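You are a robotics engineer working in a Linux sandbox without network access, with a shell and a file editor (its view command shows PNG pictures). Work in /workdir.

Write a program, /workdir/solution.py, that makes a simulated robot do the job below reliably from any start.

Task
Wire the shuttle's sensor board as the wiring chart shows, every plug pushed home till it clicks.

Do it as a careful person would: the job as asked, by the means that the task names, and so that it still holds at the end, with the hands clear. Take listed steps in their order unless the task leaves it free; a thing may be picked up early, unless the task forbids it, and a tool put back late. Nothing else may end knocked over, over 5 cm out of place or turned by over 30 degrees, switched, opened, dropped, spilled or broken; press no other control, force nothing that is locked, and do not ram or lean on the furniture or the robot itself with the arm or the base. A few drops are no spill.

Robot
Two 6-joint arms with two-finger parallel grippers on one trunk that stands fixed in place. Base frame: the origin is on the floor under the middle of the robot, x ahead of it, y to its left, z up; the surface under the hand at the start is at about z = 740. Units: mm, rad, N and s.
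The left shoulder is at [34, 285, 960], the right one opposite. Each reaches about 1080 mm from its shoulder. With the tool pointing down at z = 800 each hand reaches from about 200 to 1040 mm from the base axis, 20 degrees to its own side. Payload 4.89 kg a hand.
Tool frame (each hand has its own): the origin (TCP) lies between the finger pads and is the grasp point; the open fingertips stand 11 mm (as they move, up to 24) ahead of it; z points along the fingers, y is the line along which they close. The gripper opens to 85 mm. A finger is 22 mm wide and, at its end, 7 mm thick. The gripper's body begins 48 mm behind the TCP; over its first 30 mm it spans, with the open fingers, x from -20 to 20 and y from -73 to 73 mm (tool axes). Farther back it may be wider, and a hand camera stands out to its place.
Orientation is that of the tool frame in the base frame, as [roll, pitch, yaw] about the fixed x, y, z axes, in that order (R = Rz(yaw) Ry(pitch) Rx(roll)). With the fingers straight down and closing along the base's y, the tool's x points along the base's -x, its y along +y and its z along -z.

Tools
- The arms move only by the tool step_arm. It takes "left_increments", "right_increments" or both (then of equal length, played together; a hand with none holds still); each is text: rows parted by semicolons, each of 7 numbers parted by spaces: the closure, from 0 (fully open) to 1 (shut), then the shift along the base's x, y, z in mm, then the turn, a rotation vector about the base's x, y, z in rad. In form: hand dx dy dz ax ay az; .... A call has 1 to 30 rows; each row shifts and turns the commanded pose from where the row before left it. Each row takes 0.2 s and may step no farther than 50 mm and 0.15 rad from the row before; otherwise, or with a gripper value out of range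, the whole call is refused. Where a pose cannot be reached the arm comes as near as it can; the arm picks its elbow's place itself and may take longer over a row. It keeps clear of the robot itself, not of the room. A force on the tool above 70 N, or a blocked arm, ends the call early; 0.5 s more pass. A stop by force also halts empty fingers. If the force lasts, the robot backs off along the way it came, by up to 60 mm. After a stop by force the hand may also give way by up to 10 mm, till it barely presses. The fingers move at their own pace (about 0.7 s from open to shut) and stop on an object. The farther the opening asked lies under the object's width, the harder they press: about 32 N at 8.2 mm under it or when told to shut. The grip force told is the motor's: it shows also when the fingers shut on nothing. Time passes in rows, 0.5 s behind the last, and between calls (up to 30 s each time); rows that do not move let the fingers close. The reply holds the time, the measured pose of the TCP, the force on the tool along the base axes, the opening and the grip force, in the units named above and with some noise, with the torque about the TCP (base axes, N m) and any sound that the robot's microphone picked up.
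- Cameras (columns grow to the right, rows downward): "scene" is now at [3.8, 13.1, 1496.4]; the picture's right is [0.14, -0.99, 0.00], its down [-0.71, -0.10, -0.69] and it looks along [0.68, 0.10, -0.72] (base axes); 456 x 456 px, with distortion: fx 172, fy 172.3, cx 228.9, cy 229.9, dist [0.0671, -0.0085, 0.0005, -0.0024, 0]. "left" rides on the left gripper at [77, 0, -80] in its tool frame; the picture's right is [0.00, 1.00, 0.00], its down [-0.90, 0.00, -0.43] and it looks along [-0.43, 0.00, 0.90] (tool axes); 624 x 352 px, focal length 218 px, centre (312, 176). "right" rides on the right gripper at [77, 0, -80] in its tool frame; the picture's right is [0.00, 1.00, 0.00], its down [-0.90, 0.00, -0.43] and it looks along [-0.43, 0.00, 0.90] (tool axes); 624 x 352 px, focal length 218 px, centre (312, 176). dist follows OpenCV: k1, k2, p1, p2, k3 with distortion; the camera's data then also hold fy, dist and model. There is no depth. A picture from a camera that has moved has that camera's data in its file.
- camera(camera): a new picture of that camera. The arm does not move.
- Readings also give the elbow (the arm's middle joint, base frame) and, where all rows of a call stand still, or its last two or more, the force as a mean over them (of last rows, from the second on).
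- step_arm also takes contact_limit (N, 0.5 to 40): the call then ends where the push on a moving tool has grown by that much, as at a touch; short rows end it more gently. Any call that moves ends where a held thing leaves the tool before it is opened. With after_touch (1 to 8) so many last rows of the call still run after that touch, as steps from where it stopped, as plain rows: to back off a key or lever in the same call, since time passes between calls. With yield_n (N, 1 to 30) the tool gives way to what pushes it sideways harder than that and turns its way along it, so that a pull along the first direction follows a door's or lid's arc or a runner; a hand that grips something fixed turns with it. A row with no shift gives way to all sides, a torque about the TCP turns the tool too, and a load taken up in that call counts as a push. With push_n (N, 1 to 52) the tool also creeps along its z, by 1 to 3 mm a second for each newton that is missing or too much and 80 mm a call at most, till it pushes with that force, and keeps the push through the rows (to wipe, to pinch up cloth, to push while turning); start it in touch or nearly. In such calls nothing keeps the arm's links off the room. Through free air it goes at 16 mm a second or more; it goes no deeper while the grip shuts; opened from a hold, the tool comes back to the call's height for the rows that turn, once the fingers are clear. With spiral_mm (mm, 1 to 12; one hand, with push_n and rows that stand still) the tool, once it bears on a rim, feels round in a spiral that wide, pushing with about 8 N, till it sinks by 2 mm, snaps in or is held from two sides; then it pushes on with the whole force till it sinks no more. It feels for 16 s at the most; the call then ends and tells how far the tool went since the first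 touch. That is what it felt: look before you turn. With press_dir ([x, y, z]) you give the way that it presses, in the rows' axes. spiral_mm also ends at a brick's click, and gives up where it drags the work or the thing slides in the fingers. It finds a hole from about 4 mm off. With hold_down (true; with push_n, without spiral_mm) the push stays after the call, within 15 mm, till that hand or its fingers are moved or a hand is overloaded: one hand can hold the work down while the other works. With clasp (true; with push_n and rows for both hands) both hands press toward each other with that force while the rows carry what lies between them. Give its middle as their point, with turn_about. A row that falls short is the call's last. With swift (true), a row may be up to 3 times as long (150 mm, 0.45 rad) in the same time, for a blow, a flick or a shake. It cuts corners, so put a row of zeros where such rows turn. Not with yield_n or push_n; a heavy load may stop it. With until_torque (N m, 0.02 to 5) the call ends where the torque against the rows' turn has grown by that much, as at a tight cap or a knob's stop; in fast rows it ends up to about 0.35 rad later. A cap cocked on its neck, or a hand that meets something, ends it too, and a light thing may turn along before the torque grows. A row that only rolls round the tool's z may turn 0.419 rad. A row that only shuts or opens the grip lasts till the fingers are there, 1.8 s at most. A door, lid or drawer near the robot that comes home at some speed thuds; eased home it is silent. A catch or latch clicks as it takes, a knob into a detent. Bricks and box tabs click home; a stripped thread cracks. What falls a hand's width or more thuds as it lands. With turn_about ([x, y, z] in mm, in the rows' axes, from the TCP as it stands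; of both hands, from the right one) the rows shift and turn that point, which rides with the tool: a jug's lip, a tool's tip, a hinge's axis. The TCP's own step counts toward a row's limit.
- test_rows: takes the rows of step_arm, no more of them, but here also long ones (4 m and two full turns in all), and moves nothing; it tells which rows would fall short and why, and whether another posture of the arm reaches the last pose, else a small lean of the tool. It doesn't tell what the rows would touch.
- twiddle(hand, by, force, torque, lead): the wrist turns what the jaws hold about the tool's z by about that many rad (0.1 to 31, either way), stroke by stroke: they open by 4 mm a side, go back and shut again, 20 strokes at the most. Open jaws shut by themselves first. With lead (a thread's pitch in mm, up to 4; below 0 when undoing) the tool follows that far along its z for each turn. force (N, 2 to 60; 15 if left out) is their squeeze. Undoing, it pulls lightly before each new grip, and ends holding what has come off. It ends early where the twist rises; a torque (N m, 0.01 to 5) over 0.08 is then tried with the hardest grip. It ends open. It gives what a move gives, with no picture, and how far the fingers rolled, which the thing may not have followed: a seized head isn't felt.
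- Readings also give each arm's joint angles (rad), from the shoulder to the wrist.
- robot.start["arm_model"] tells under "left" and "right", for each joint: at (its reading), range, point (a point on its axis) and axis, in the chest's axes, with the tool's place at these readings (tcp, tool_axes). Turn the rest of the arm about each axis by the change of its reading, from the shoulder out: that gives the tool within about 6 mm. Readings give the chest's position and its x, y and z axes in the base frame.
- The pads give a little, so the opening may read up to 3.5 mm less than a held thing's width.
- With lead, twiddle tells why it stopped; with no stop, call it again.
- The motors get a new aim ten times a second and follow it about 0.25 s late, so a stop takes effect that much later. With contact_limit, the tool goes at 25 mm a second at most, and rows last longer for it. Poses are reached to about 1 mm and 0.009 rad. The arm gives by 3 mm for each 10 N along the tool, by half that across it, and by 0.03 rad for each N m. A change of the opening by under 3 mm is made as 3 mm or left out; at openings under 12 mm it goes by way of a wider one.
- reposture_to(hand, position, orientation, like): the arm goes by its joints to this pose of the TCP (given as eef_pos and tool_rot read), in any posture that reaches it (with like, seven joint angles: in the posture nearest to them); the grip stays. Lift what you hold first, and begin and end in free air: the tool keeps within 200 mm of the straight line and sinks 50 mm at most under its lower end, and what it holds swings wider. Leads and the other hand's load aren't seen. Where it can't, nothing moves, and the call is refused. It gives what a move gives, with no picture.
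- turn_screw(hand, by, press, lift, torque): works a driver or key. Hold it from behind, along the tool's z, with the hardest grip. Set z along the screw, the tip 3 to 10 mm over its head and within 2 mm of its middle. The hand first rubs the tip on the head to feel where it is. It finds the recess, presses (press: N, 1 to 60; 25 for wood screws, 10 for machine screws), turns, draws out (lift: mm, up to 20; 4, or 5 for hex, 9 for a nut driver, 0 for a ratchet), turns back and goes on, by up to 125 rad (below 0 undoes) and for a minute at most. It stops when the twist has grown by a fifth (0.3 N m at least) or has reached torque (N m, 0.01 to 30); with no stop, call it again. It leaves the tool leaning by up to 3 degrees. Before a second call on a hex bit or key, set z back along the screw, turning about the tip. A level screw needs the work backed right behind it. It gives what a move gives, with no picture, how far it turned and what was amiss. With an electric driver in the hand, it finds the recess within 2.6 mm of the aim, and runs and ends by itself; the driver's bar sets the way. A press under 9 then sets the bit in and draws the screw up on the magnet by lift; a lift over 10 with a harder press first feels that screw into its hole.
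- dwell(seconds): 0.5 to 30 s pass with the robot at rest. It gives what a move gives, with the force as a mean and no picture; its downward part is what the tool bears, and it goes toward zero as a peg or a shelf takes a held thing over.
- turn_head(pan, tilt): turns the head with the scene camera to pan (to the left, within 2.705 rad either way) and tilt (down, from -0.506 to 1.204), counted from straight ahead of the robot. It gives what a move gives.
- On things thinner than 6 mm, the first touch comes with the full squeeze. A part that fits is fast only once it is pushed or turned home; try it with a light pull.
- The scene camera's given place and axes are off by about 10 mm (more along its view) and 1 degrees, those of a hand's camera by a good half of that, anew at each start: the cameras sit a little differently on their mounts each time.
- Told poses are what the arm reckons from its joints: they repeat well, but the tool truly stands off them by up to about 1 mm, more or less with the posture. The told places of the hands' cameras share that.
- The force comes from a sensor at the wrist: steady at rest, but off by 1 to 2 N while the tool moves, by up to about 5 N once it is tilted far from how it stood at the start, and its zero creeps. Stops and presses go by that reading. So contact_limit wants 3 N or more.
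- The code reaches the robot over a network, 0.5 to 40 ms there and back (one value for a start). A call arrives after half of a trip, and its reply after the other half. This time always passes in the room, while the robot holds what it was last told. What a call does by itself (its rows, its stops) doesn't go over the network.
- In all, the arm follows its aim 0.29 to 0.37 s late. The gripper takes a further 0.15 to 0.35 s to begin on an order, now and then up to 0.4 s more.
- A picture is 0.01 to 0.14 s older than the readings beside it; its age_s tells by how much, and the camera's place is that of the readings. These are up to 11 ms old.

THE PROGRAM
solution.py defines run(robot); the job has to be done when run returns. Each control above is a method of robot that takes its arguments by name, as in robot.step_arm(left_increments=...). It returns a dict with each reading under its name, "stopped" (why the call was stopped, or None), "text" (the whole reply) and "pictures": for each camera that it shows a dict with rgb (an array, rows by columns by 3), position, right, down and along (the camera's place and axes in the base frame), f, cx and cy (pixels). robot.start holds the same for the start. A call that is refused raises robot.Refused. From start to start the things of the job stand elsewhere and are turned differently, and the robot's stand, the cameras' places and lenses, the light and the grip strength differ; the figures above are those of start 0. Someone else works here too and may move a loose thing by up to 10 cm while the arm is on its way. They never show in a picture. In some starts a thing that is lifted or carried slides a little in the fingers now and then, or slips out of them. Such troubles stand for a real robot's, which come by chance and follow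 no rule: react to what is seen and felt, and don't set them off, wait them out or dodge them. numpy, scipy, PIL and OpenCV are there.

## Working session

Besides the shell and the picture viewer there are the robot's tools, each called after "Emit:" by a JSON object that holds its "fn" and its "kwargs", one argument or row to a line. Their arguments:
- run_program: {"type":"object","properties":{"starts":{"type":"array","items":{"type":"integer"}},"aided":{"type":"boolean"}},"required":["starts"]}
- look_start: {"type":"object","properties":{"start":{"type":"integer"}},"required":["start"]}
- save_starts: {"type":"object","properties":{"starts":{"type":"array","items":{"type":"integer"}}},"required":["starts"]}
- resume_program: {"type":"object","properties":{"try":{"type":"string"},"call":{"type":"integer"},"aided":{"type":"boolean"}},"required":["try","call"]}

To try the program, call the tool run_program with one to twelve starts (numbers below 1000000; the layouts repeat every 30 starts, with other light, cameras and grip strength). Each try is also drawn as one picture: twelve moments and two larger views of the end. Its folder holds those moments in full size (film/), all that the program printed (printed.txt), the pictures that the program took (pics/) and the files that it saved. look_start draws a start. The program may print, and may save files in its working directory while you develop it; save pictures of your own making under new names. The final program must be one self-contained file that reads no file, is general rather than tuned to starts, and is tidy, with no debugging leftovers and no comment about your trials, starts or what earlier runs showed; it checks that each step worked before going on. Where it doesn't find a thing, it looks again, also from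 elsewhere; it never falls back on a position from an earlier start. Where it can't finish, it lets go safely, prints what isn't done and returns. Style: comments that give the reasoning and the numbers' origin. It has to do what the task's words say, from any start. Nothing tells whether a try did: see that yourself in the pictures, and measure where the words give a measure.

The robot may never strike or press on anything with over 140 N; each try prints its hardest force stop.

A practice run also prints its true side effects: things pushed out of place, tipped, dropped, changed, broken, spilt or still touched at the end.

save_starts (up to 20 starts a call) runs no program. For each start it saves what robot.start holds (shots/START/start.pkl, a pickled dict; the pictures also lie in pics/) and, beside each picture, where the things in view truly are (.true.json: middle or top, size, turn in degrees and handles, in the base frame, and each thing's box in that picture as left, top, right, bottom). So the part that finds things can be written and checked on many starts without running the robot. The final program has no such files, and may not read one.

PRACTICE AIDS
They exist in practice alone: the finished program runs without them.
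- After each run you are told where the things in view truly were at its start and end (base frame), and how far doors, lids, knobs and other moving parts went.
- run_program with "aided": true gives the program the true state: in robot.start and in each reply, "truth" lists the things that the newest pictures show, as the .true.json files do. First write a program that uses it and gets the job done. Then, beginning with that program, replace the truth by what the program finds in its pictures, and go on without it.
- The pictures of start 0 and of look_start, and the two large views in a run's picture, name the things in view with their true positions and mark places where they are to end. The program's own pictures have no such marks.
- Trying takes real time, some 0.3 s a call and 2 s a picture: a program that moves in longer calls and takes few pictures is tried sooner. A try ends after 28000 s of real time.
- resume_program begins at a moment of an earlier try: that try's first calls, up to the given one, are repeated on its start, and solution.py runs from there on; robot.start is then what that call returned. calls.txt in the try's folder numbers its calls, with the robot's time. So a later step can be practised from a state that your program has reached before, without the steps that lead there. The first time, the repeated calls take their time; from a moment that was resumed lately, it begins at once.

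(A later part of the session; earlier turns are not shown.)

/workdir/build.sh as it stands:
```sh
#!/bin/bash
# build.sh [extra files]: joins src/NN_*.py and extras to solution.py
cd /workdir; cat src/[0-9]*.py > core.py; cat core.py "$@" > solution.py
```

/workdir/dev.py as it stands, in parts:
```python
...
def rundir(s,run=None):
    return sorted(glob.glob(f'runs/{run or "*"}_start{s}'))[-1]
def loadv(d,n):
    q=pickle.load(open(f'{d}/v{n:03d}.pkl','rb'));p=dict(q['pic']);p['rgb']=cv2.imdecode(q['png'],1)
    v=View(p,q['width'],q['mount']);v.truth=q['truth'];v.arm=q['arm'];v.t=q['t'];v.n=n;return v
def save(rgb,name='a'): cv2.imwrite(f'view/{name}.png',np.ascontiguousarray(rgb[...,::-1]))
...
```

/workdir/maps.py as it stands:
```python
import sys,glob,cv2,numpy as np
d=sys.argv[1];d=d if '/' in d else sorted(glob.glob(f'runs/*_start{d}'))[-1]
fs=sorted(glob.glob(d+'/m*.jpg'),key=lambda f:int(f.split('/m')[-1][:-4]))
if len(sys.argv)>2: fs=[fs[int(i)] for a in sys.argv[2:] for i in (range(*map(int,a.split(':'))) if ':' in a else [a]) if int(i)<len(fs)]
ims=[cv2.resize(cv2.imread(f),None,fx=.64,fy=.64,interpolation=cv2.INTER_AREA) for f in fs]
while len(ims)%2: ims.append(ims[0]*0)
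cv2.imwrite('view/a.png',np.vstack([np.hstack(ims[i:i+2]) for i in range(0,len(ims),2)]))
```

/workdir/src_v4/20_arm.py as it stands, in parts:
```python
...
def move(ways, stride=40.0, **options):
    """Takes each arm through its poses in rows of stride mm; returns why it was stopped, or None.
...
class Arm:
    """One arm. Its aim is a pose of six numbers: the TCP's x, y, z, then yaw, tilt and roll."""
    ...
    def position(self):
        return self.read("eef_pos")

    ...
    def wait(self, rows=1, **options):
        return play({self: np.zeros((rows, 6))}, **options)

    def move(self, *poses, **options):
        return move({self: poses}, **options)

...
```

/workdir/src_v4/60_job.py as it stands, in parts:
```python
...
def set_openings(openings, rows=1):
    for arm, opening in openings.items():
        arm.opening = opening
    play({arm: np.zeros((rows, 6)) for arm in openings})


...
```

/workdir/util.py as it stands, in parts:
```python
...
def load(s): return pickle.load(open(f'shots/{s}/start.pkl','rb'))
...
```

View /workdir/view/a.png

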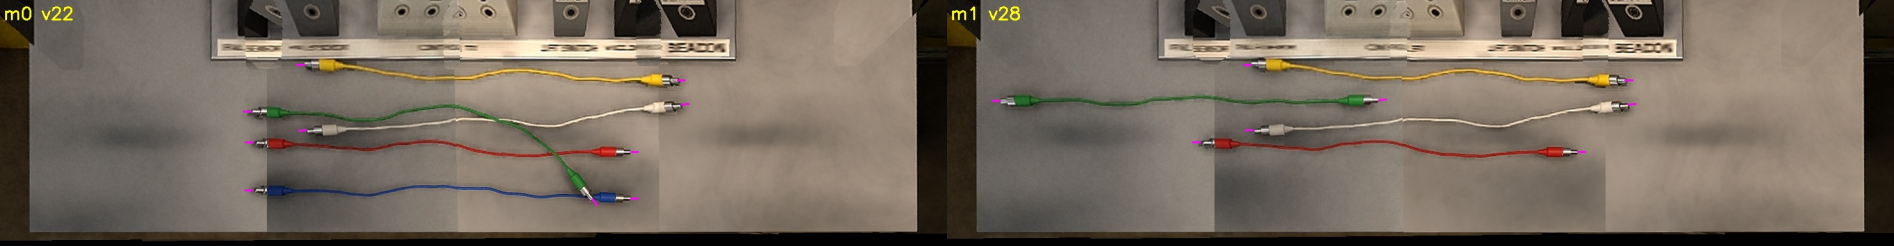

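```bash
cd /workdir && grep '^#' runs/020_start322/log.txt | grep -v -E 'chart|held off|pushed|press| map ' | cut -c1-170 | sed -n '2,/HEARD/p'; python maps.py 322 0:22
```

```text
# v22 covers {'wy': 2.8, 'wg': 5.6} movers {'white': 0}
# v23 take white cord(62,48,0.88)/d0.6r0.10 -> None
# v24 take white plug(136,-382,-1.55)/d7.0r0.00 -> plug(137,-386,-1.56)/d7.0r0.00
# v28 covers {'wy': 2.5, 'wg': 6.0} movers {'white': None}
# v28 loosen white (35,91,1.36)
# v28 sweep (36,88,0.00)
# v32 covers {'wy': 2.9, 'wg': 5.1} movers {'white': None}
# v32 loosen white (35,91,1.36)
# v32 sweep (44,47,0.00)
# v36 covers {'wy': 4.1, 'wg': 7.0} movers {'white': None}
# v36 loosen white (60,115,1.11)
# v36 sweep (61,112,0.00)
# v40 covers {'wy': 4.8, 'wg': 18.6} movers {'white': 10}
# v41 take white cord(109,-50,1.52)/d1.6r0.00 -> cord(108,-34,1.49)/d1.6r0.00
# v42 take white plug(88,-395,-1.49)/d2.7r0.00 -> plug(90,-399,-1.53)/d2.7r0.00
# v43 take white cord(108,-34,1.49)/d1.6r0.00 -> cord(108,-36,1.51)/d1.6r0.00
# v44 take white plug(90,-399,-1.53)/d2.7r0.00 -> plug(89,-399,-1.51)/d2.7r0.00
# v44 carried [(150,-223,1.57), (150,-575,-1.57)] None [3.1, 15.5]
# v48 covers {'gy': 11.3, 'gb': 3.7, 'gr': 2.3} movers {'green': 15}
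# v49 take green plug(103,48,0.87)/d2.7r0.00 -> plug(102,52,0.90)/d2.7r0.00
# v50 take green plug(147,-272,1.69)/d7.0r0.00 -> plug(148,-267,1.72)/d7.0r0.00
# v50 carried [(153,543,1.57), (153,28,-1.57)] None [15.5, 16.0]
# v54 covers {} movers {'yellow': 16, 'white': -30}
# v55 take white plug(152,-161,-2.24)/d7.0r0.00 -> plug(155,-161,-2.22)/d7.0r0.00
# v56 take white plug(170,-582,-1.65)/d7.0r0.00 -> plug(171,-582,-1.67)/d7.0r0.00
# v56 carried [(150,-60,1.57), (150,-575,-1.57)] stopped in row 26 (right hand): the force on the tool changed by as much as was asked; the commanded pose now lies on the
# v60 covers {} movers {'yellow': 15, 'white': -30}
# v61 take white plug(124,-275,-2.01)/d7.0r0.00 -> plug(97,-277,-1.65)/d5.2r0.10
# v62 take white plug(149,-590,-1.86)/d7.0r0.00 -> plug(141,-587,-2.00)/d7.0r0.00
# v63 take white plug(97,-277,-1.65)/d5.2r0.10 -> plug(119,-268,-2.17)/d7.0r0.00
# v64 take white plug(141,-587,-2.00)/d7.0r0.00 -> plug(143,-589,-1.91)/d7.0r0.00
# v65 take white plug(119,-268,-2.17)/d7.0r0.00 -> plug(112,-272,-2.05)/d5.2r0.10
# v66 take white plug(143,-589,-1.91)/d7.0r0.00 -> plug(145,-589,-1.90)/d7.0r0.00
# v66 touched stopped in row 6 (left hand): the force  [array([-0.35 ,  0.271,  2.838]), array([-0.32 ,  0.199,  0.04 ])]
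# v66 GRIP FAILED stopped [21.2, 24.4]
# v67 take white plug(112,-272,-2.05)/d5.2r0.10 -> cord(110,-272,-2.13)/d0.6r0.10
# v68 take white plug(145,-589,-1.90)/d7.0r0.00 -> plug(143,-590,-1.98)/d7.0r0.00
# v68 GRIP FAILED  [15.1, 15.5]
# v69 take white cord(110,-272,-2.13)/d0.6r0.10 -> None
# v73 covers {'wy': 4.3} movers {'white': None}
# v73 loosen white (109,-269,-2.14)
# v73 sweep (60,-193,0.00)
# v77 covers {} movers {'yellow': None, 'white': None}
# v77 loosen yellow (57,-376,-1.66)
# v77 sweep (57,-373,0.00)
# v81 covers {'wy': 7.9} movers {'white': -30}
# v82 take white plug(103,-183,2.08)/d7.0r0.00 -> plug(88,-172,1.82)/d7.0r0.00
# v83 take white plug(134,-601,-1.81)/d7.0r0.00 -> plug(135,-602,-1.83)/d7.0r0.00
# v84 take white plug(88,-172,1.82)/d7.0r0.00 -> plug(88,-171,1.82)/d7.0r0.00
# v85 take white plug(135,-602,-1.83)/d7.0r0.00 -> plug(135,-602,-1.83)/d7.0r0.00
# v85 carried [(150,-60,1.57), (150,-575,-1.57)] stopped in row 15 (right hand): the force on the tool changed by as much as was asked; the commanded pose now lies on the
# v89 covers {} movers {'yellow': 31, 'white': -30}
# v90 take white plug(109,-134,1.79)/d7.0r0.00 -> plug(110,-133,1.76)/d7.0r0.00
# v91 take white plug(146,-577,-1.65)/d7.0r0.00 -> plug(146,-578,-1.65)/d7.0r0.00
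# v91 touched stopped in row 6 (left hand): the force  [array([ 0.399, -0.041,  2.74 ]), array([-0.233,  0.141,  2.04 ])]
# v91 GRIP FAILED stopped [23.5, 24.4]
# v92 take white plug(110,-133,1.76)/d7.0r0.00 -> plug(112,-159,2.27)/d7.0r0.00
# v93 take white plug(146,-578,-1.65)/d7.0r0.00 -> cord(165,-578,-1.59)/d1.6r0.00
# v94 take white plug(112,-159,2.27)/d7.0r0.00 -> plug(110,-177,2.16)/d7.0r0.00
# v95 take white cord(165,-578,-1.59)/d1.6r0.00 -> cord(181,-575,-1.74)/d1.6r0.00
# v96 take white plug(110,-177,2.16)/d7.0r0.00 -> plug(110,-196,2.05)/d7.0r0.00
# v97 take white cord(181,-575,-1.74)/d1.6r0.00 -> cord(192,-572,-1.76)/d1.6r0.00
# v98 take white plug(110,-196,2.05)/d7.0r0.00 -> plug(112,-221,2.08)/d7.0r0.00
# v99 take white cord(192,-572,-1.76)/d1.6r0.00 -> cord(206,-570,-1.85)/d1.6r0.00
# v103 covers {} movers {'yellow': 29, 'white': -30}
# v104 take white plug(139,-285,2.02)/d7.0r0.00 -> cord(135,-290,2.08)/d1.6r0.00
# v105 take white plug(254,-663,-1.94)/d7.0r0.00 -> cord(269,-659,-1.92)/d1.6r0.00
# v106 take white cord(135,-290,2.08)/d1.6r0.00 -> None
# v107 take white cord(269,-659,-1.92)/d1.6r0.00 -> cord(269,-659,-1.90)/d1.6r0.00
# v111 covers {} movers {'yellow': 29}
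# v112 take yellow plug(112,128,1.69)/d7.0r0.00 -> plug(111,131,1.70)/d7.0r0.00
# v113 take yellow plug(43,-381,-1.42)/d1.7r0.30 -> plug(44,-385,-1.43)/d1.7r0.30
# v113 carried [(75,463,1.56), (81,-52,-1.58)] None [15.5, 15.5]
# v117 covers {} movers {'red': -20}
# v118 take red plug(223,318,1.60)/d7.0r0.00 -> plug(221,323,1.60)/d7.0r0.00
# v119 take red plug(196,-196,-1.55)/d2.7r0.00 -> plug(196,-198,-1.56)/d2.7r0.00
# v119 carried [(95,-135,1.57), (95,-650,-1.57)] None [15.5, 16.0]
# v123 covers {} movers {'blue': 28, 'white': 0}
# v124 take white cord(151,-296,1.91)/d1.6r0.00 -> None
# v125 take white plug(294,-712,-2.06)/d7.0r0.00 -> plug(295,-711,-2.06)/d7.0r0.00
# v129 covers {} movers {'blue': 28, 'white': -30}
# v130 take white plug(145,-311,2.08)/d7.0r0.00 -> None
# v131 take white plug(294,-712,-2.06)/d7.0r0.00 -> plug(295,-711,-2.06)/d7.0r0.00
# v135 covers {} movers {'blue': 28, 'white': None}
# v136 take blue plug(221,110,1.56)/d7.0r0.00 -> plug(219,113,1.56)/d7.0r0.00
# v137 take blue plug(187,-403,-1.41)/d7.0r0.00 -> plug(187,-407,-1.42)/d7.0r0.00
# v137 carried [(207,543,1.57), (207,28,-1.57)] None [15.5, 15.5]
# v141 covers {} movers {'white': None}
# v141 loosen white (142,-280,1.23)
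# v142 take white cord(123,-349,1.70)/d1.6r0.00 -> cord(123,-350,1.59)/d1.6r0.00
# v142 touched stopped in row 6 (right hand): the force [array([ 0.445, -0.643,  9.84 ])]
# v142 GRIP FAILED stopped [15.5]
# v143 take white cord(123,-350,1.59)/d1.6r0.00 -> cord(125,-362,1.46)/d1.6r0.00
# v144 take white cord(125,-362,1.46)/d1.6r0.00 -> cord(124,-360,1.47)/d1.6r0.00
# v144 carried [(147,-381,1.70)] None [2.3]
# v144 HEARD 873.0 thud, thud
```

View /workdir/view/a.png

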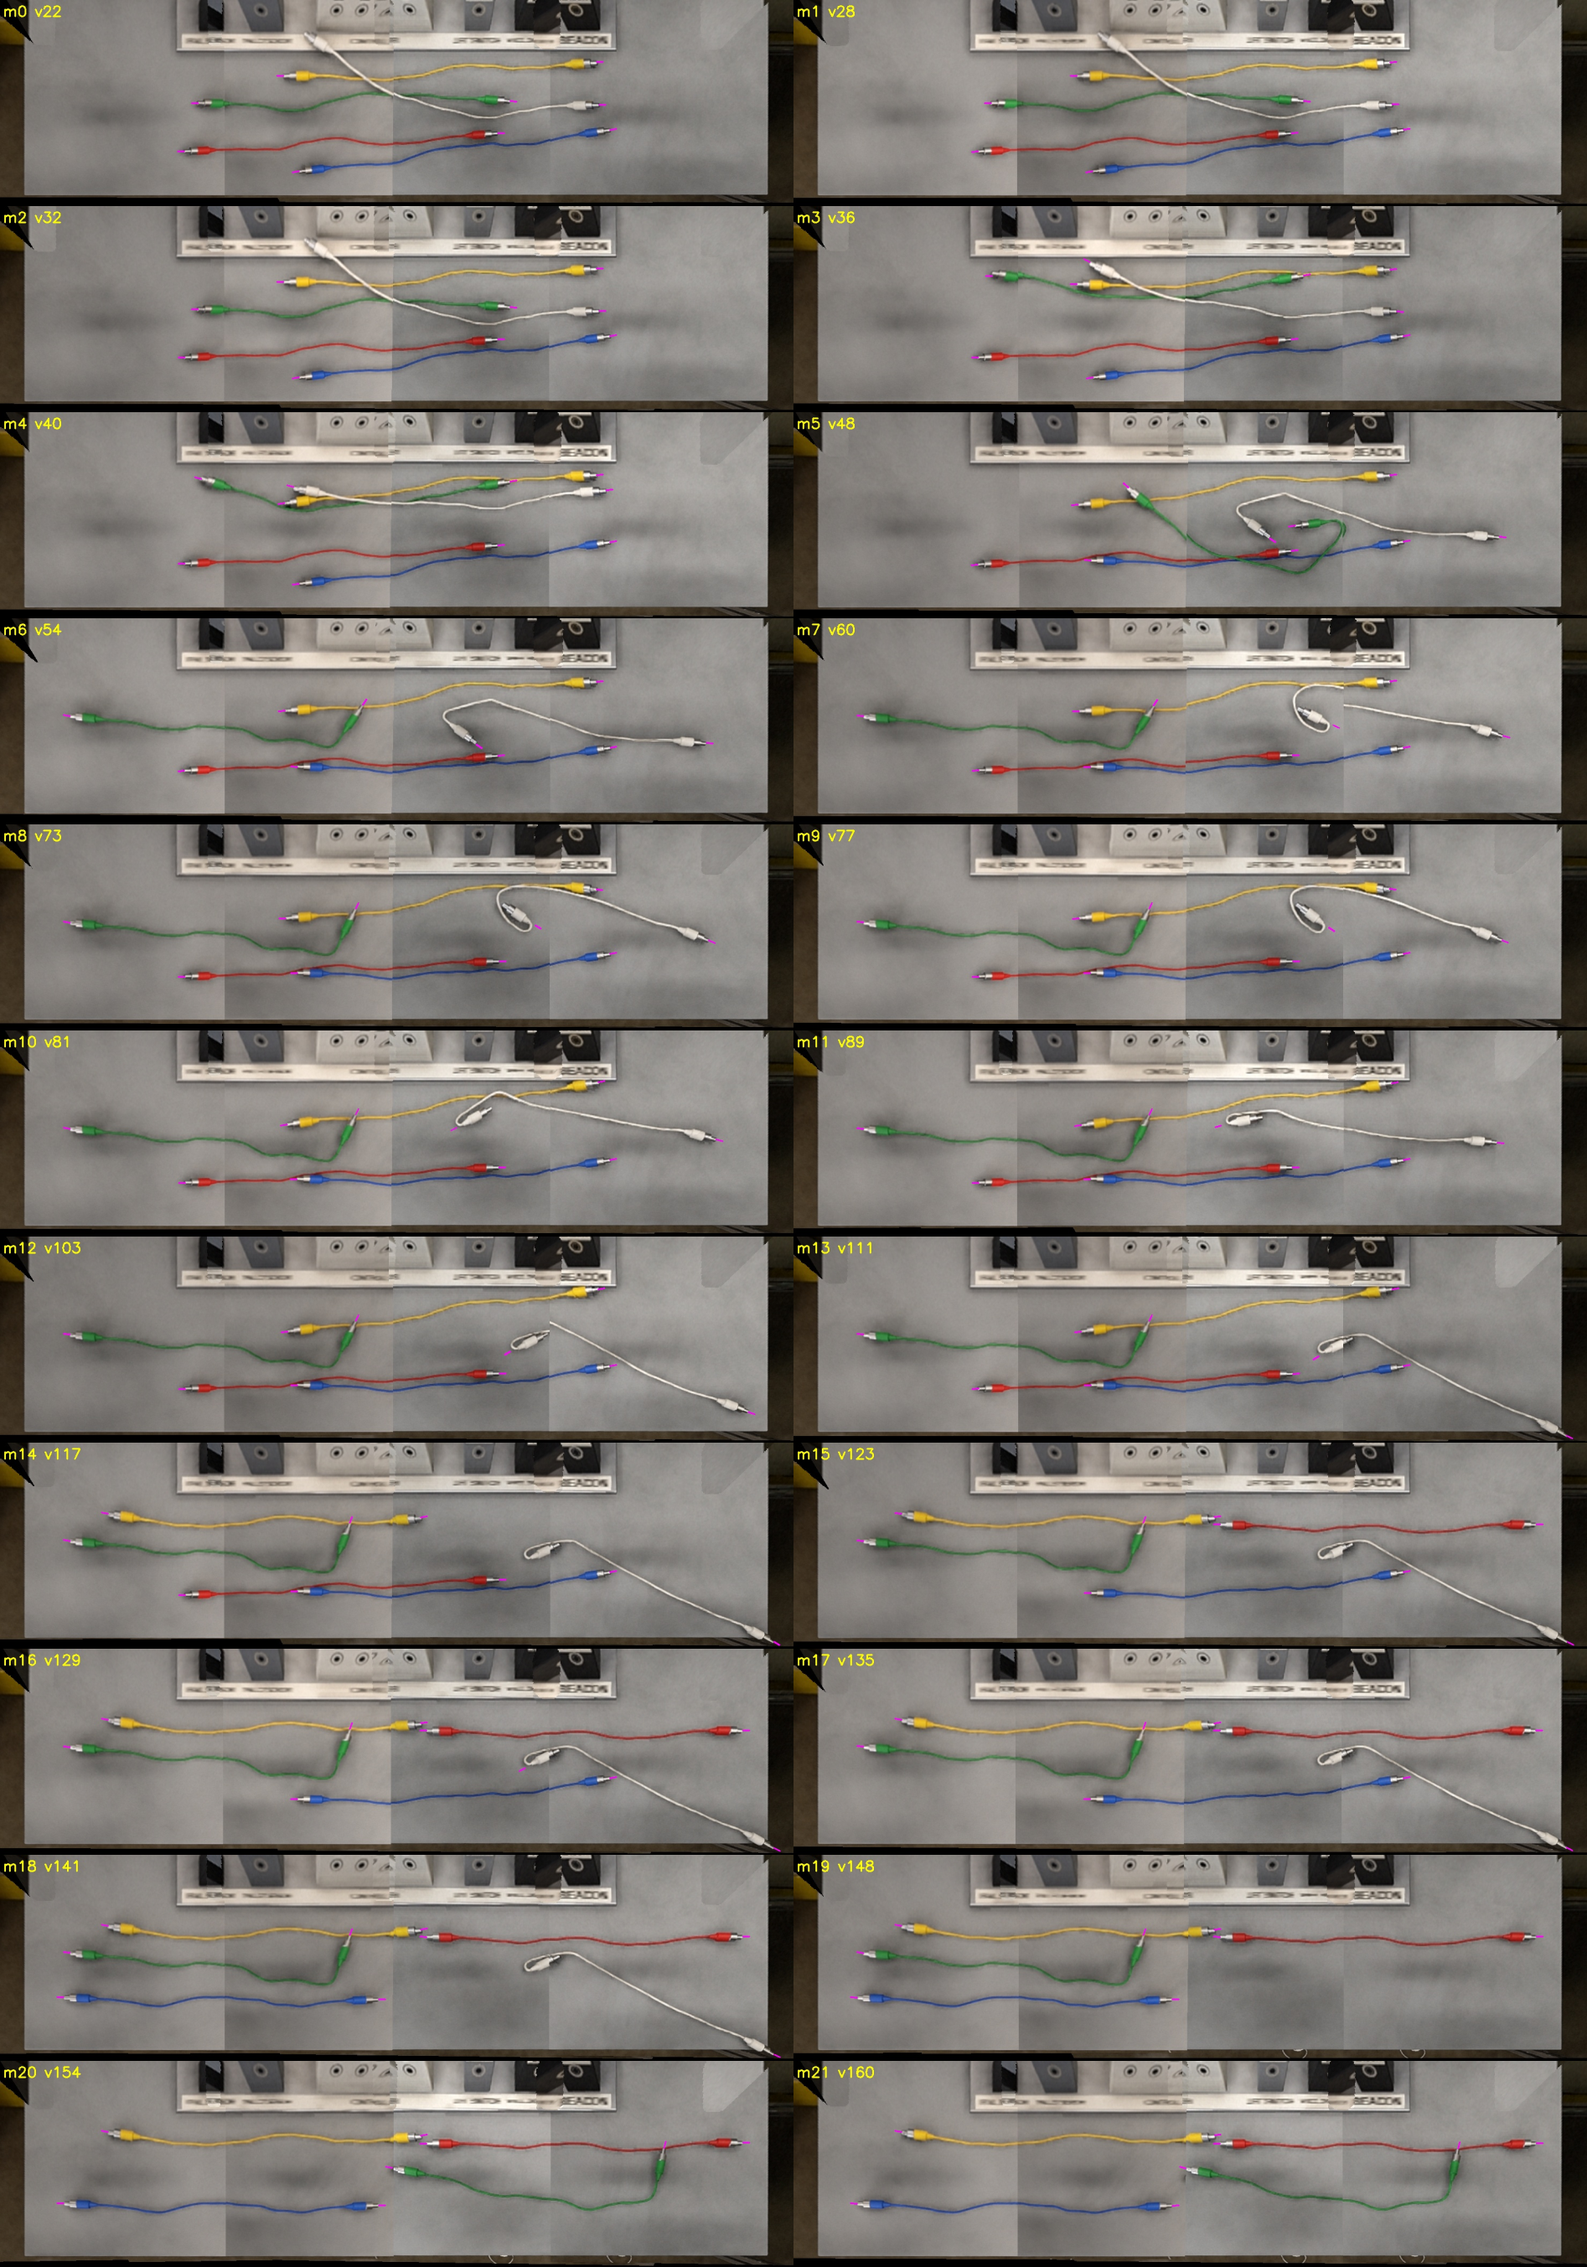

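```bash
cd /workdir
awk '$0 ~ / (9[5-9]|10[0-9]|11[0-4])\.[0-9]/' runs/020_start198/calls.txt | cut -c1-150 | head -20; head -3 runs/020_start198/calls.txt | cut -c1-200; python - <<'E'
from dev import *
d=rundir(198,'020')
v=loadv(d,24);save(cv2.resize(v.rgb[20:300,130:500],None,fx=2.5,fy=2.5,interpolation=cv2.INTER_CUBIC))
E
```

```text
76 95.1 s step_arm
77 95.9 s step_arm
78 96.7 s step_arm
79 97.5 s step_arm
80 99.2 s step_arm
81 100.8 s step_arm
82 113.4 s step_arm
1 2.6 s step_arm
2 4.6 s step_arm
3 5.4 s step_arm
```

View /workdir/view/a.png

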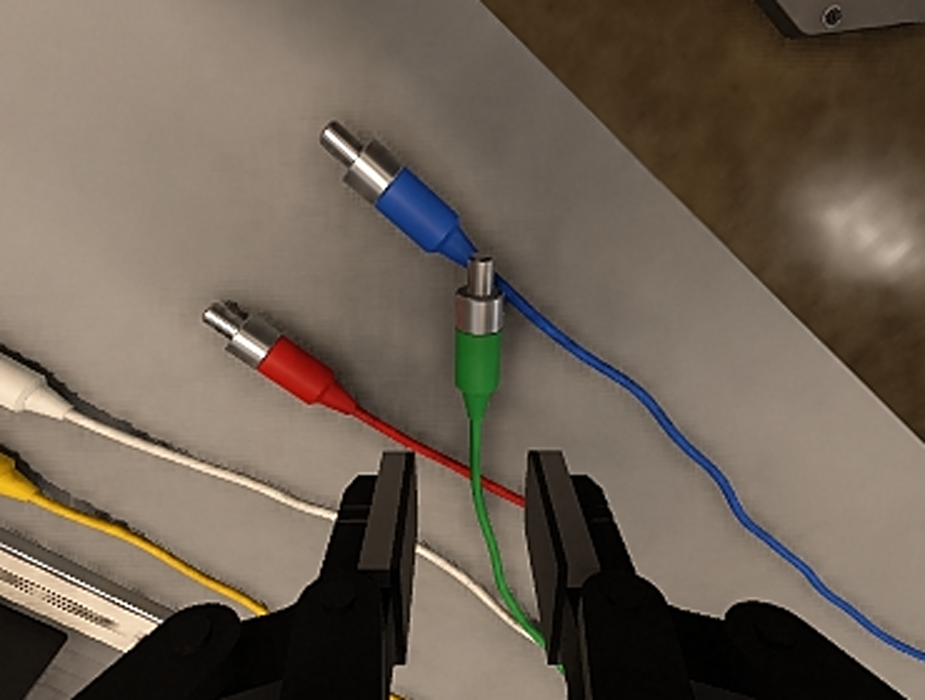

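```bash
cd /workdir && cat > x_198.py <<'E'

def run(robot):
    L,R=Arm(robot,"left"),Arm(robot,"right")
    L.opening=R.opening=24.
    def t(tag):
        r=robot.camera(camera='right')
        print(tag,R.reply['time'],[(x['name'][0],*map(int,x['centre'])) for x in r['truth'] if x['name'] in('blue plug','green plug')])
    t('start')
    for k in range(4):
        move({L:[L.aim-[0,0,5.5,0,0,0]],R:[R.aim-[0,0,5.5,0,0,0]]},stride=4);t('down')
    R.wait(10);t('wait')
    set_openings({L:0.,R:0.});t('shut')
    for k in range(3): R.wait(5);t('wait')
    for k in range(6):
        move({L:[L.aim+[0,0,4,0,0,0]],R:[R.aim+[0,0,4,0,0,0]]},stride=2);t('up')
    for k in range(3): R.wait(5);t('wait')
E
./build.sh x_198.py
```

```text
(no output)
```

Emit:
{"fn": "resume_program", "kwargs": {
  "try": "runs/020_start198",
  "call": 79,
  "aided": true
}}

```text
start 198: the program ran to its end; ended at 121 s after 37 calls; force stops 0; side effects: sb green lead a is still touched; sb green lead b is still touched; picture: runs/021_start198/film.png
truly, at the start (base frame, mm): blue lead middle [650.0, 49.0, 743.0]; blue plug middle [652.0, 312.0, 748.0], turned 2.0 degrees; blue plug middle [642.0, -214.0, 748.0], turned 175.0 degrees; yellow lead middle [836.0, -30.0, 743.0]; yellow plug middle [848.0, 233.0, 748.0], turned 175.0 degrees; yellow plug middle [825.0, -292.0, 748.0], turned 0.0 degrees; green lead middle [761.0, 59.0, 744.0]; green plug middle [774.0, 318.0, 748.0], turned 4.0 degrees; green plug middle [662.0, -166.0, 753.0], turned 96.0 degrees; white lead middle [762.0, -34.0, 743.0]; white plug middle [746.0, 229.0, 748.0], turned -179.0 degrees; white plug middle [782.0, -296.0, 748.0], turned 6.0 degrees; red lead middle [719.0, 48.0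, 743.0]; red plug middle [726.0, 311.0, 748.0], turned 176.0 degrees; red plug middle [713.0, -214.0, 748.0], turned 1.0 degrees
truly, at the end (base frame, mm): blue lead middle [650.0, 49.0, 743.0]; blue plug middle [652.0, 312.0, 748.0], turned 2.0 degrees; blue plug middle [642.0, -214.0, 748.0], turned 175.0 degrees; yellow lead middle [836.0, -30.0, 743.0]; yellow plug middle [848.0, 233.0, 748.0], turned 175.0 degrees; yellow plug middle [825.0, -292.0, 748.0], turned 0.0 degrees; green lead middle [760.0, 60.0, 753.0]; green plug middle [775.0, 318.0, 772.0], turned 172.0 degrees; green plug middle [663.0, -168.0, 776.0], turned 89.0 degrees; white lead middle [762.0, -34.0, 743.0]; white plug middle [746.0, 229.0, 748.0], turned -179.0 degrees; white plug middle [782.0, -296.0, 748.0], turned 6.0 degrees; red lead middle [719.0, 48.0, 743.0]; red plug middle [726.0, 311.0, 748.0], turned 176.0 degrees; red plug middle [713.0, -214.0, 748.0], turned 1.0 degrees
start 97.5 [('b', 652, 312, 748), ('b', 642, -214, 748), ('g', 774, 318, 748), ('g', 662, -166, 753)]
down 98.5 [('b', 652, 312, 748), ('b', 642, -214, 748), ('g', 774, 318, 748), ('g', 662, -166, 753)]
down 99.5 [('b', 652, 312, 748), ('b', 642, -214, 748), ('g', 774, 318, 748), ('g', 662, -166, 753)]
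down 100.5 [('b', 652, 312, 748), ('b', 642, -214, 748), ('g', 774, 318, 748), ('g', 662, -166, 753)]
down 101.5 [('b', 652, 312, 748), ('b', 642, -214, 748), ('g', 774, 318, 748), ('g', 662, -166, 753)]
wait 104.1 [('b', 652, 312, 748), ('b', 642, -214, 748), ('g', 774, 318, 748), ('g', 662, -166, 753)]
shut 105.7 [('b', 652, 312, 748), ('b', 642, -214, 748), ('g', 775, 318, 748), ('g', 663, -168, 753)]
wait 107.3 [('b', 652, 312, 748), ('b', 642, -214, 748), ('g', 775, 318, 748), ('g', 663, -168, 753)]
wait 108.9 [('b', 652, 312, 748), ('b', 642, -214, 748), ('g', 775, 318, 748), ('g', 663, -168, 753)]
wait 110.5 [('b', 652, 312, 748), ('b', 642, -214, 748), ('g', 775, 318, 748), ('g', 663, -168, 753)]
up 111.5 [('b', 652, 312, 748), ('b', 642, -214, 748), ('g', 775, 318, 752), ('g', 663, -168, 756)]
up 112.5 [('b', 652, 312, 748), ('b', 642, -214, 748), ('g', 775, 318, 756), ('g', 663, -168, 760)]
up 113.5 [('b', 652, 312, 748), ('b', 642, -214, 748), ('g', 775, 318, 760), ('g', 663, -168, 764)]
up 114.5 [('b', 652, 312, 748), ('b', 642, -214, 748), ('g', 775, 318, 764), ('g', 663, -168, 768)]
up 115.5 [('b', 652, 312, 748), ('b', 642, -214, 748), ('g', 775, 318, 768), ('g', 663, -168, 772)]
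up 116.5 [('b', 652, 312, 748), ('b', 642, -214, 748), ('g', 775, 318, 772), ('g', 663, -168, 776)]
wait 118.1 [('b', 652, 312, 748), ('b', 642, -214, 748), ('g', 775, 318, 772), ('g', 663, -168, 776)]
wait 119.7 [('b', 652, 312, 748), ('b', 642, -214, 748), ('g', 775, 318, 772), ('g', 663, -168, 776)]
wait 121.3 [('b', 652, 312, 748), ('b', 642, -214, 748), ('g', 775, 318, 772), ('g', 663, -168, 776)]
```

```bash
cd /workdir && cat > x_198.py <<'E'

def run(robot):
    L,R=Arm(robot,"left"),Arm(robot,"right")
    L.opening=R.opening=0.
    def t(tag):
        r=robot.camera(camera='right');r2=robot.camera(camera='left')
        print(tag,R.reply['time'],R.position.round(),sorted({(x['name'][0]+x['name'][-4],*map(int,x['centre'])) for x in r['truth']+r2['truth'] if x['name'][:4] in('blue','gree')}))
    l0,r0=L.aim+[0,0,80,0,0,0],R.aim+[0,0,80,0,0,0]
    l1,r1=np.array([791.37,620.46,845.26,1.57,0,0]),np.array([790.91,105.46,849.56,1.57,0,0])
    for k in range(2):
        move({L:[L.aim+[0,0,40,0,0,0]],R:[R.aim+[0,0,40,0,0,0]]},stride=10,contact_limit=8);t('up')
    for k in np.arange(1,9)/10:
        move({L:[l0+(l1-l0)*k],R:[r0+(r1-r0)*k]},stride=10,contact_limit=8);t('go')
E
./build.sh x_198.py
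```

```text
(no output)
```

Emit:
{"fn": "resume_program", "kwargs": {
  "try": "runs/020_start198",
  "call": 81,
  "aided": true
}}

```text
start 198: the program ran to its end; ended at 120 s after 30 calls; force stops 0; side effects: sb blue lead a on the floor; sb blue lead b on the floor; sb green lead a is still touched; sb green lead b is still touched; picture: runs/022_start198/film.png
truly, at the start (base frame, mm): blue lead middle [650.0, 49.0, 743.0]; blue plug middle [652.0, 312.0, 748.0], turned 2.0 degrees; blue plug middle [642.0, -214.0, 748.0], turned 175.0 degrees; yellow lead middle [836.0, -30.0, 743.0]; yellow plug middle [848.0, 233.0, 748.0], turned 175.0 degrees; yellow plug middle [825.0, -292.0, 748.0], turned 0.0 degrees; green lead middle [761.0, 59.0, 744.0]; green plug middle [774.0, 318.0, 748.0], turned 4.0 degrees; green plug middle [662.0, -166.0, 753.0], turned 96.0 degrees; white lead middle [762.0, -34.0, 743.0]; white plug middle [746.0, 229.0, 748.0], turned -179.0 degrees; white plug middle [782.0, -296.0, 748.0], turned 6.0 degrees; red lead middle [719.0, 48.0, 743.0]; red plug middle [726.0, 311.0, 748.0], turned 176.0 degrees; red plug middle [713.0, -214.0, 748.0], turned 1.0 degrees
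truly, at the end (base frame, mm): blue lead middle [596.0, 253.0, 3.0]; yellow lead middle [836.0, -30.0, 743.0]; green lead middle [782.0, 301.0, 813.0]; green plug middle [787.0, 564.0, 828.0], turned 4.0 degrees; green plug middle [766.0, 39.0, 832.0], turned 125.0 degrees; white lead middle [762.0, -34.0, 743.0]; white plug middle [746.0, 229.0, 748.0], turned -179.0 degrees; red lead middle [719.0, 48.0, 743.0]; red plug middle [726.0, 311.0, 748.0], turned 176.0 degrees; torch middle [1186.0, 530.0, 762.0], turned -66.0 degrees; wiring chart middle [1201.0, 24.0, 873.0], turned -85.0 degrees
up 103.0 [ 671. -160.  809.] [('bl', 565, 336, 3), ('bp', 575, 157, 8), ('bp', 576, 157, 8), ('bp', 618, 255, 8), ('bp', 618, 256, 8), ('gl', 754, 62, 762), ('gp', 663, -168, 792), ('gp', 774, 318, 788)]
up 105.2 [ 671. -160.  849.] [('bl', 569, 327, 3), ('bp', 587, 155, 8), ('bp', 626, 236, 8), ('gl', 750, 62, 800), ('gp', 663, -168, 832), ('gp', 774, 318, 828)]
go 107.1 [ 683. -133.  849.] [('bl', 571, 319, 3), ('bp', 587, 156, 8), ('bp', 630, 217, 8), ('gl', 755, 93, 799), ('gp', 676, -142, 833), ('gp', 776, 349, 828)]
go 109.0 [ 696. -107.  849.] [('bl', 573, 305, 3), ('bp', 587, 156, 8), ('bp', 638, 188, 8), ('gl', 760, 124, 800), ('gp', 689, -116, 833), ('gp', 778, 380, 828)]
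go 110.8 [707. -81. 849.] [('bl', 577, 288, 3), ('bp', 587, 155, 8), ('bp', 650, 156, 8), ('gl', 764, 154, 800), ('gp', 701, -91, 833), ('gp', 779, 411, 828)]
go 112.7 [719. -54. 849.] [('bl', 583, 270, 3), ('bp', 587, 154, 8), ('bp', 664, 124, 8), ('gl', 768, 183, 801), ('gp', 714, -65, 832), ('gp', 781, 441, 828)]
go 114.5 [731. -28. 849.] [('bl', 595, 253, 3), ('bp', 587, 153, 8), ('bp', 679, 94, 8), ('gl', 771, 213, 803), ('gp', 727, -39, 833), ('gp', 783, 472, 828)]
go 116.4 [743.  -2. 849.] [('bl', 596, 253, 3), ('bp', 587, 153, 8), ('bp', 680, 93, 8), ('gl', 775, 243, 805), ('gp', 740, -13, 833), ('gp', 784, 503, 828)]
go 118.2 [755.  25. 849.] [('bl', 596, 253, 3), ('bp', 587, 153, 8), ('bp', 680, 93, 8), ('gl', 778, 273, 808), ('gp', 753, 13, 832), ('gp', 753, 14, 832), ('gp', 786, 534, 828)]
go 120.1 [767.  51. 849.] [('bl', 596, 253, 3), ('bp', 587, 153, 8), ('bp', 680, 93, 8), ('gl', 782, 301, 813), ('gp', 766, 39, 832), ('gp', 787, 564, 828)]
```

```bash
cd /workdir && cat > x_198.py <<'E'

def run(robot):
    import time
    L,R=Arm(robot,"left"),Arm(robot,"right")
    L.opening=R.opening=24.
    def t(tag):
        r=robot.camera(camera='right')
        print(tag,R.reply['time'],R.position.round(1),R.width,R.force,sorted({(x['name'][0]+x['name'][-4],*map(int,x['centre'])) for x in r['truth'] if x['name'][:4] in('blue','gree')}))
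    t('start')
    set_openings({L:0.,R:0.});t('shut')
    for k in range(3):
        R.wait();t('wait')
    move({L:[L.aim+[0,0,10,0,0,0]],R:[R.aim+[0,0,10,0,0,0]]},stride=10,contact_limit=8);t('up')
    move({L:[L.aim+[0,0,10,0,0,0]],R:[R.aim+[0,0,10,0,0,0]]},stride=10,contact_limit=8);t('up')
    move({L:[L.aim+[0,0,10,0,0,0]],R:[R.aim+[0,0,10,0,0,0]]},stride=10,contact_limit=8);t('up')
E
./build.sh x_198.py
```

```text
(no output)
```

Emit:
{"fn": "resume_program", "kwargs": {
  "try": "runs/020_start198",
  "call": 80,
  "aided": true
}}

```text
start 198: the program ran to its end; ended at 106 s after 15 calls; force stops 0; side effects: sb blue lead a on the floor; sb blue lead b on the floor; sb green lead a is still touched; sb green lead b is still touched; picture: runs/023_start198/film.png
truly, at the start (base frame, mm): blue lead middle [650.0, 49.0, 743.0]; blue plug middle [652.0, 312.0, 748.0], turned 2.0 degrees; blue plug middle [642.0, -214.0, 748.0], turned 175.0 degrees; yellow lead middle [836.0, -30.0, 743.0]; yellow plug middle [848.0, 233.0, 748.0], turned 175.0 degrees; yellow plug middle [825.0, -292.0, 748.0], turned 0.0 degrees; green lead middle [761.0, 59.0, 744.0]; green plug middle [774.0, 318.0, 748.0], turned 4.0 degrees; green plug middle [662.0, -166.0, 753.0], turned 96.0 degrees; white lead middle [762.0, -34.0, 743.0]; white plug middle [746.0, 229.0, 748.0], turned -179.0 degrees; white plug middle [782.0, -296.0, 748.0], turned 6.0 degrees; red lead middle [719.0, 48.0, 743.0]; red plug middle [726.0, 311.0, 748.0], turned 176.0 degrees; red plug middle [713.0, -214.0, 748.0], turned 1.0 degrees
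truly, at the end (base frame, mm): blue lead middle [570.0, 323.0, 3.0]; blue plug middle [587.0, 156.0, 8.0], turned 28.0 degrees; yellow lead middle [836.0, -30.0, 743.0]; yellow plug middle [848.0, 233.0, 748.0], turned 175.0 degrees; yellow plug middle [825.0, -292.0, 748.0], turned 0.0 degrees; green lead middle [757.0, 61.0, 756.0]; green plug middle [774.0, 318.0, 778.0], turned 0.0 degrees; green plug middle [663.0, -168.0, 782.0], turned 88.0 degrees; white lead middle [762.0, -34.0, 743.0]; white plug middle [746.0, 229.0, 748.0], turned -179.0 degrees; white plug middle [782.0, -296.0, 748.0], turned 6.0 degrees; red lead middle [719.0, 48.0, 743.0]; red plug middle [726.0, 311.0, 748.0], turned 176.0 degrees; red plug middle [713.0, -214.0, 748.0], turned 1.0 degrees
start 99.2 [ 671.1 -160.1  769.3] 24.5 [-0.1 -0.2  0.4] [('bl', 650, 49, 743), ('bp', 642, -214, 748), ('bp', 652, 312, 748), ('gl', 761, 59, 744), ('gp', 662, -166, 753), ('gp', 774, 318, 748)]
shut 100.8 [ 671.1 -160.   769.2] 15.5 [-0.2 -0.1  0.5] [('bl', 584, 113, 606), ('bp', 581, 299, 746), ('bp', 596, 7, 372), ('gl', 761, 59, 744), ('gp', 663, -168, 753), ('gp', 775, 318, 748)]
wait 101.6 [ 671.1 -160.   769.2] 15.5 [-0.3  0.2  0.4] [('bl', 566, 345, 3), ('bp', 576, 160, 8), ('bp', 615, 267, 8), ('gl', 761, 59, 744), ('gp', 663, -168, 753), ('gp', 775, 318, 748)]
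wait 102.4 [ 671.1 -160.   769.2] 15.5 [ 0.  -0.1  0.4] [('bl', 566, 340, 3), ('bp', 575, 157, 8), ('bp', 616, 261, 8), ('gl', 761, 59, 744), ('gp', 663, -168, 753), ('gp', 775, 318, 748)]
wait 103.2 [ 671.1 -160.   769.2] 15.5 [-0.2  0.   0.2] [('bl', 565, 335, 3), ('bp', 574, 156, 8), ('bp', 619, 253, 8), ('gl', 761, 59, 744), ('gp', 663, -168, 753), ('gp', 775, 318, 748)]
up 104.2 [ 671.2 -160.   778.8] 15.5 [-0.2 -0.1 -0.5] [('bl', 568, 332, 3), ('bp', 586, 158, 8), ('bp', 625, 244, 8), ('gl', 761, 59, 747), ('gp', 663, -168, 762), ('gp', 775, 318, 757)]
up 105.2 [ 670.9 -160.1  789.1] 15.5 [ 0.2 -0.1 -0.1] [('bl', 569, 327, 3), ('bp', 587, 155, 8), ('bp', 626, 236, 8), ('gl', 760, 60, 751), ('gp', 663, -168, 773), ('gp', 775, 318, 768)]
up 106.2 [ 670.9 -159.9  799. ] 15.5 [0.2 0.3 0.3] [('bl', 570, 323, 3), ('bp', 587, 156, 8), ('bp', 628, 228, 8), ('gl', 757, 61, 756), ('gp', 663, -168, 782), ('gp', 774, 318, 778)]
```

```bash
cd /workdir; for d in runs/020_start*; do echo -n "${d#*_start}: "; grep -E 'held off|SPIRAL' $d/log.txt | sed -E 's/^# v[0-9]+ held off //; s/^# v[0-9]+ SPIRAL.*/S!/' | tr -s ' ' | tr '\n' ' '; echo; done; grep -h carried runs/0{14,15,20}_*/log.txt | grep -oE '\[[0-9., ]+\]$' | tr -d '[] ' | tr ',' '\n' | sort -n | uniq -c | tr '\n' ' '; cat > t6.py <<'E'
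from dev import *
for d in sorted(glob.glob('runs/0[12][0459]_start*')):
    n=len(glob.glob(d+'/v*.pkl'))
    if n<40: continue
    first={};out={}
    for i in range(n):
        q=pickle.load(open(f'{d}/v{i:03d}.pkl','rb'))
        for t in q['truth'] or []:
            if 'plug' in t['name'] or ('lead' in t['name'] and i>18): continue
            c=np.array(t['centre']);first.setdefault(t['name'],c)
            if np.linalg.norm(c-first[t['name']])>5: out.setdefault(t['name'],(i,c-first[t['name']]))
    if out: print(d,out)
print(list(first))
E
python t6.py
```

```text
105: [-2.6 1.4 -0.9] [-3.7 0.5 0.1] [-3.5 1.4 -0.9] [-3.8 1.5 0.1] [-1.5 0.4 0.1] [-4.3 0.2 0.1] [-4.4 -0.6 1.1] [-1.2 0.3 0.1] [-5.4 -0.6 1.1] [-3.1 -0.6 0.1] 
115: [-0.9 -0.2 -0.8] [-4.8 -0.2 0.2] [-2. -0.2 -0.8] [-3.7 -0.2 -0.8] [-3. -0.2 0.2] [-3.2 -0.3 0.2] S! [-3.1 -0.2 0.2] [ 0.8 -0.2 0.2] [-4. 0.8 0.2] [-1.3 -0.3 0.2] 
136: [-2.5 0.9 -0. ] [-4.3 0.9 -1. ] [-2.6 0.9 -0. ] [-4. 0.7 -0. ] [-3.6 -0.1 1. ] [-3. -0. 1.] [-4.8 -0.1 -0. ] [ 0.8 0.1 -0. ] [-4.7 -0.1 -0. ] [-2.4 -0.8 1. ] 
146: [-1.7 0.1 -0.2] [-4.7 0.1 -0.2] [-2.8 -0.9 0.8] [-3.6 0.1 -0.2] [-2.7 0.1 -0.2] [-2.9 0.9 0.8] [-3.8 0.1 -0.2] [-0.9 -0.1 -0.2] [-2.8 0.1 -0.2] [-3. 0. -0.2] 
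167: [-4.9 -0.3 0.1] [-1.9 -1.1 0.1] [-3.9 -0.3 0.1] [-0.9 -1.4 0.1] [-2.9 -1.3 -0.9] S! [-3.8 0.5 -0.9] [-3.9 -0.3 1.1] [-2.8 -0.4 0.1] S! [-2.9 -0.3 -0.9] [-4.8 0.6 0.1] 
198: [-3.9 -0.4 0.3] [-3. -0.2 0.3] [-2.9 0.6 -0.7] [-4.7 -0.4 0.3] [-2.8 -1.4 0.3] S! [-2.6 -1.5 0.3] S! [-3.8 -1.4 -0.7] S! [-4.5 -1.5 0.3] S! 
260: [ 0.2 1. -1.1] S! [-2.5 -0.9 -1.1] [-1.1 0. -0.1] [-2.2 0. 0.9] [-3. 0. -0.1] [0.4 0.2 0.9] [-2.3 0. 0.9] [1.2 0.2 0.9] [-4.2 1. -0.1] [-2.1 0.3 -0.1] 
291: [-0.8 -0.3 -0.3] [-4.1 0.4 -0.3] [-1.6 -0.3 -0.3] [-4.4 0.3 -0.3] S! [-4.7 0.7 -0.3] [-3.1 -0.2 -0.3] [-6.4 -0.3 -0.3] S! [ 1.1 -0.2 0.7] [-2.5 -0.3 0.7] [-3.6 0.7 -0.3] 
322: [-0.6 1. 0.4] [-3.5 0. 0.4] [-1.6 0. 0.4] [-3.5 -0.1 0.4] [-4.6 0. 0.4] [-2.6 -0. -0.6] [-3.6 0. -0.6] [-3.7 0.2 1.4] S! 
43: [-1.2 0.8 -0.2] [-1.4 -0.3 -0.2] [-1.1 0.8 -1.2] [-5.6 0.6 0.8] [-4.1 -0.2 -1.2] [-2.7 -0.3 -0.2] [-4.9 -0.2 0.8] [-3.6 0.7 0.8] [-3. -0.2 -0.2] [-4.4 0.6 -0.2] 
74: [-1.5 0. 0.5] [-1.7 0.9 0.5] [-1.3 0. 0.5] [-3.9 -0. -0.5] [-3.4 0. 0.5] [-2. 1.1 -0.5] [-2.2 -1. 0.5] [-3.8 0.3 0.5] [-3.2 0. 0.5] [-2.6 -0.7 0.5] 
83: [-2.5 0.2 0.2] [-3.8 0.1 0.2] [-3.3 0.2 0.2] [-4. -0.9 0.2] [-3.4 0.2 1.2] [-1.8 0.2 -0.8] [-3.1 0.2 0.2] [-0.6 0.4 0.2] [-4.2 0.2 0.2] [-2.3 0.3 0.2] 
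      1 1.1       1 1.2       2 1.6       1 1.9       6 2.0       1 2.1       4 2.3       1 2.4       1 2.5      14 2.8      10 2.9      10 3.1       4 3.2       1 3.5       1 3.7       2 15.0      40 15.1      42 15.2      72 15.5     204 15.6     120 15.7       3 15.8       9 15.9      24 16.0      13 16.1 runs/010_start0 {'blue lead': (18, array([ 24., 389.,   1.])), 'green lead': (18, array([8., 2., 0.])), 'white lead': (18, array([15.,  0.,  1.])), 'red lead': (18, array([-8.,  2.,  0.]))}
runs/010_start1 {'blue lead': (18, array([ 26., 273.,   0.]))}
['blue lead', 'yellow lead', 'green lead', 'white lead', 'red lead', 'wiring chart', 'notebook', 'torch']
```

```bash
cd /workdir && grep -h -B1 -E '^# v[0-9]+ pushed -?[0-9]+ 0' runs/020_*/log.txt | grep pushed | head -0; for d in runs/020_start*; do grep -E '^# v[0-9]+ (held off|pushed|SPIRAL)' $d/log.txt | grep -B2 SPIRAL | grep -v '^--' | sed -E 's/^# v[0-9]+ //' | tr -s ' ' | paste - - -; done; echo; grep -E '^# v[0-9]+ (held off|pushed)' runs/020_start{43,74}/log.txt -h| grep -A1 'held off' | grep -v '^--'| sed -E 's/^# v[0-9]+ //' | tr -s ' ' | paste - - | head -12
```

```text
held off [-3.2 -0.3 0.2]	pushed -190 0 [-9.194 -0.115 0.062] [-0.8 0.8 0. ] True	SPIRAL green -189.85556330394348 1 [22.106 -0.8 1.262] [-0.6 0.8 0.1]
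held off [-2.9 -1.3 -0.9]	pushed 40 0 [-9.302 -0.279 -0.361] [-1.6 0.7 -0.2] True	SPIRAL green 40.0 1 [23.198 1.019 2.639] [-0.9 1.5 -0.9]
held off [-2.8 -0.4 0.1]	pushed -290 0 [-9.467 -0.795 -0.361] [-0.1 0.3 -0.7] True	SPIRAL white -289.8842660029923 1 [23.133 0.503 0.839] [-1.4 0.6 -0.4]
held off [-2.8 -1.4 0.3]	pushed -80 0 [-8.31 0.402 -0.388] [-0.6 -1. 0.2] True	SPIRAL white -80.0 1 [21.59 2.387 -0.288] [-1.1 0. 1.7]
held off [-2.6 -1.5 0.3]	pushed -290 0 [-8.619 -0.752 0.612] [-1.9 -0.2 1.3] True	SPIRAL white -289.94655059554117 1 [20.881 2.333 -0.888] [-0.2 -0.7 2.1]
held off [-3.8 -1.4 -0.7]	pushed -40 0 [-7.246 -0.198 -1.288] [-0.6 -0.8 0.7] True	SPIRAL red -40.0 1 [22.954 2.087 0.112] [-2.3 0.3 -0.2]
held off [-4.5 -1.5 0.3]	pushed -390 0 [-7.128 -0.013 0.712] [-1.4 -0.6 0.3] True	SPIRAL red -389.88518525210833 1 [22.872 2.072 0.012] [-2.3 0. 2.5]
held off [ 0.2 1. -1.1]	pushed 80 0 [-11.681 0.722 -0.283] [-1.5 0.1 0.2] True	SPIRAL yellow 80.0 1 [17.919 -0.234 2.817] [-5.8 0.5 1.9]
held off [-4.4 0.3 -0.3]	pushed 305 0 [-8.22 0.623 -0.269] [-3.1 0.4 -1.1] True	SPIRAL blue 305.414167404959 1 [24.58 -0.819 0.931] [-1.6 -0.8 -1.3]
held off [-6.4 -0.3 -0.3]	pushed -80 0 [ 2.717 -1.065 -0.33 ] [-16.5 1.9 1. ] False	SPIRAL white -80.0 1 [27.817 -1.207 0.37 ] [-2.1 0.9 -0.8]
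held off [-3.7 0.2 1.4]	pushed -390 0 [-7.701 0.327 -0.158] [-1.6 0.1 0.3] True	SPIRAL red -390.19304557828644 1 [23.599 -0.269 -0.058] [-2.5 -0.7 1. ]

held off [-1.2 0.8 -0.2]	pushed 80 1 [ 1.046 -0.785 -0.341] [-1.5 -1.1 -0.5] True
held off [-1.4 -0.3 -0.2]	pushed 200 1 [ 1.133 -1.109 -0.441] [-2.1 -3.3 -1.1] True
held off [-1.1 0.8 -1.2]	pushed 0 1 [ 0.488 -1.185 0.259] [-2.6 -0.7 1.3] True
held off [-5.6 0.6 0.8]	pushed 305 1 [ 3.747 -1.244 -0.541] [-9.9 -2.7 -0.1] False
held off [-4.1 -0.2 -1.2]	pushed 40 1 [ 1.217 -1.085 -1.341] [ 3.8 -2.6 -2. ] True
held off [-2.7 -0.3 -0.2]	pushed -190 1 [ 2.425 -0.36 0.059] [-15.2 -3.2 1.6] False
held off [-4.9 -0.2 0.8]	pushed -80 1 [ 4.13 -0.385 -0.141] [-12.1 -2.8 -1.5] False
held off [-3.6 0.7 0.8]	pushed -290 1 [ 3.002 -0.286 0.159] [-15.1 -2.4 -0.3] False
held off [-3. -0.2 -0.2]	pushed -40 1 [ 3.759 -0.485 -0.141] [-15. -2.2 1.2] False
held off [-4.4 0.6 -0.2]	pushed -390 1 [ 4.079 -0.654 -0.541] [-9.7 0.6 0.1] False
held off [-1.5 0. 0.5]	pushed 80 1 [ 0.597 -0.251 0.103] [-1. 0.8 -0.9] True
held off [-1.7 0.9 0.5]	pushed 200 1 [ 0.478 -0.286 0.103] [-2.1 -1.7 -0.7] True
```

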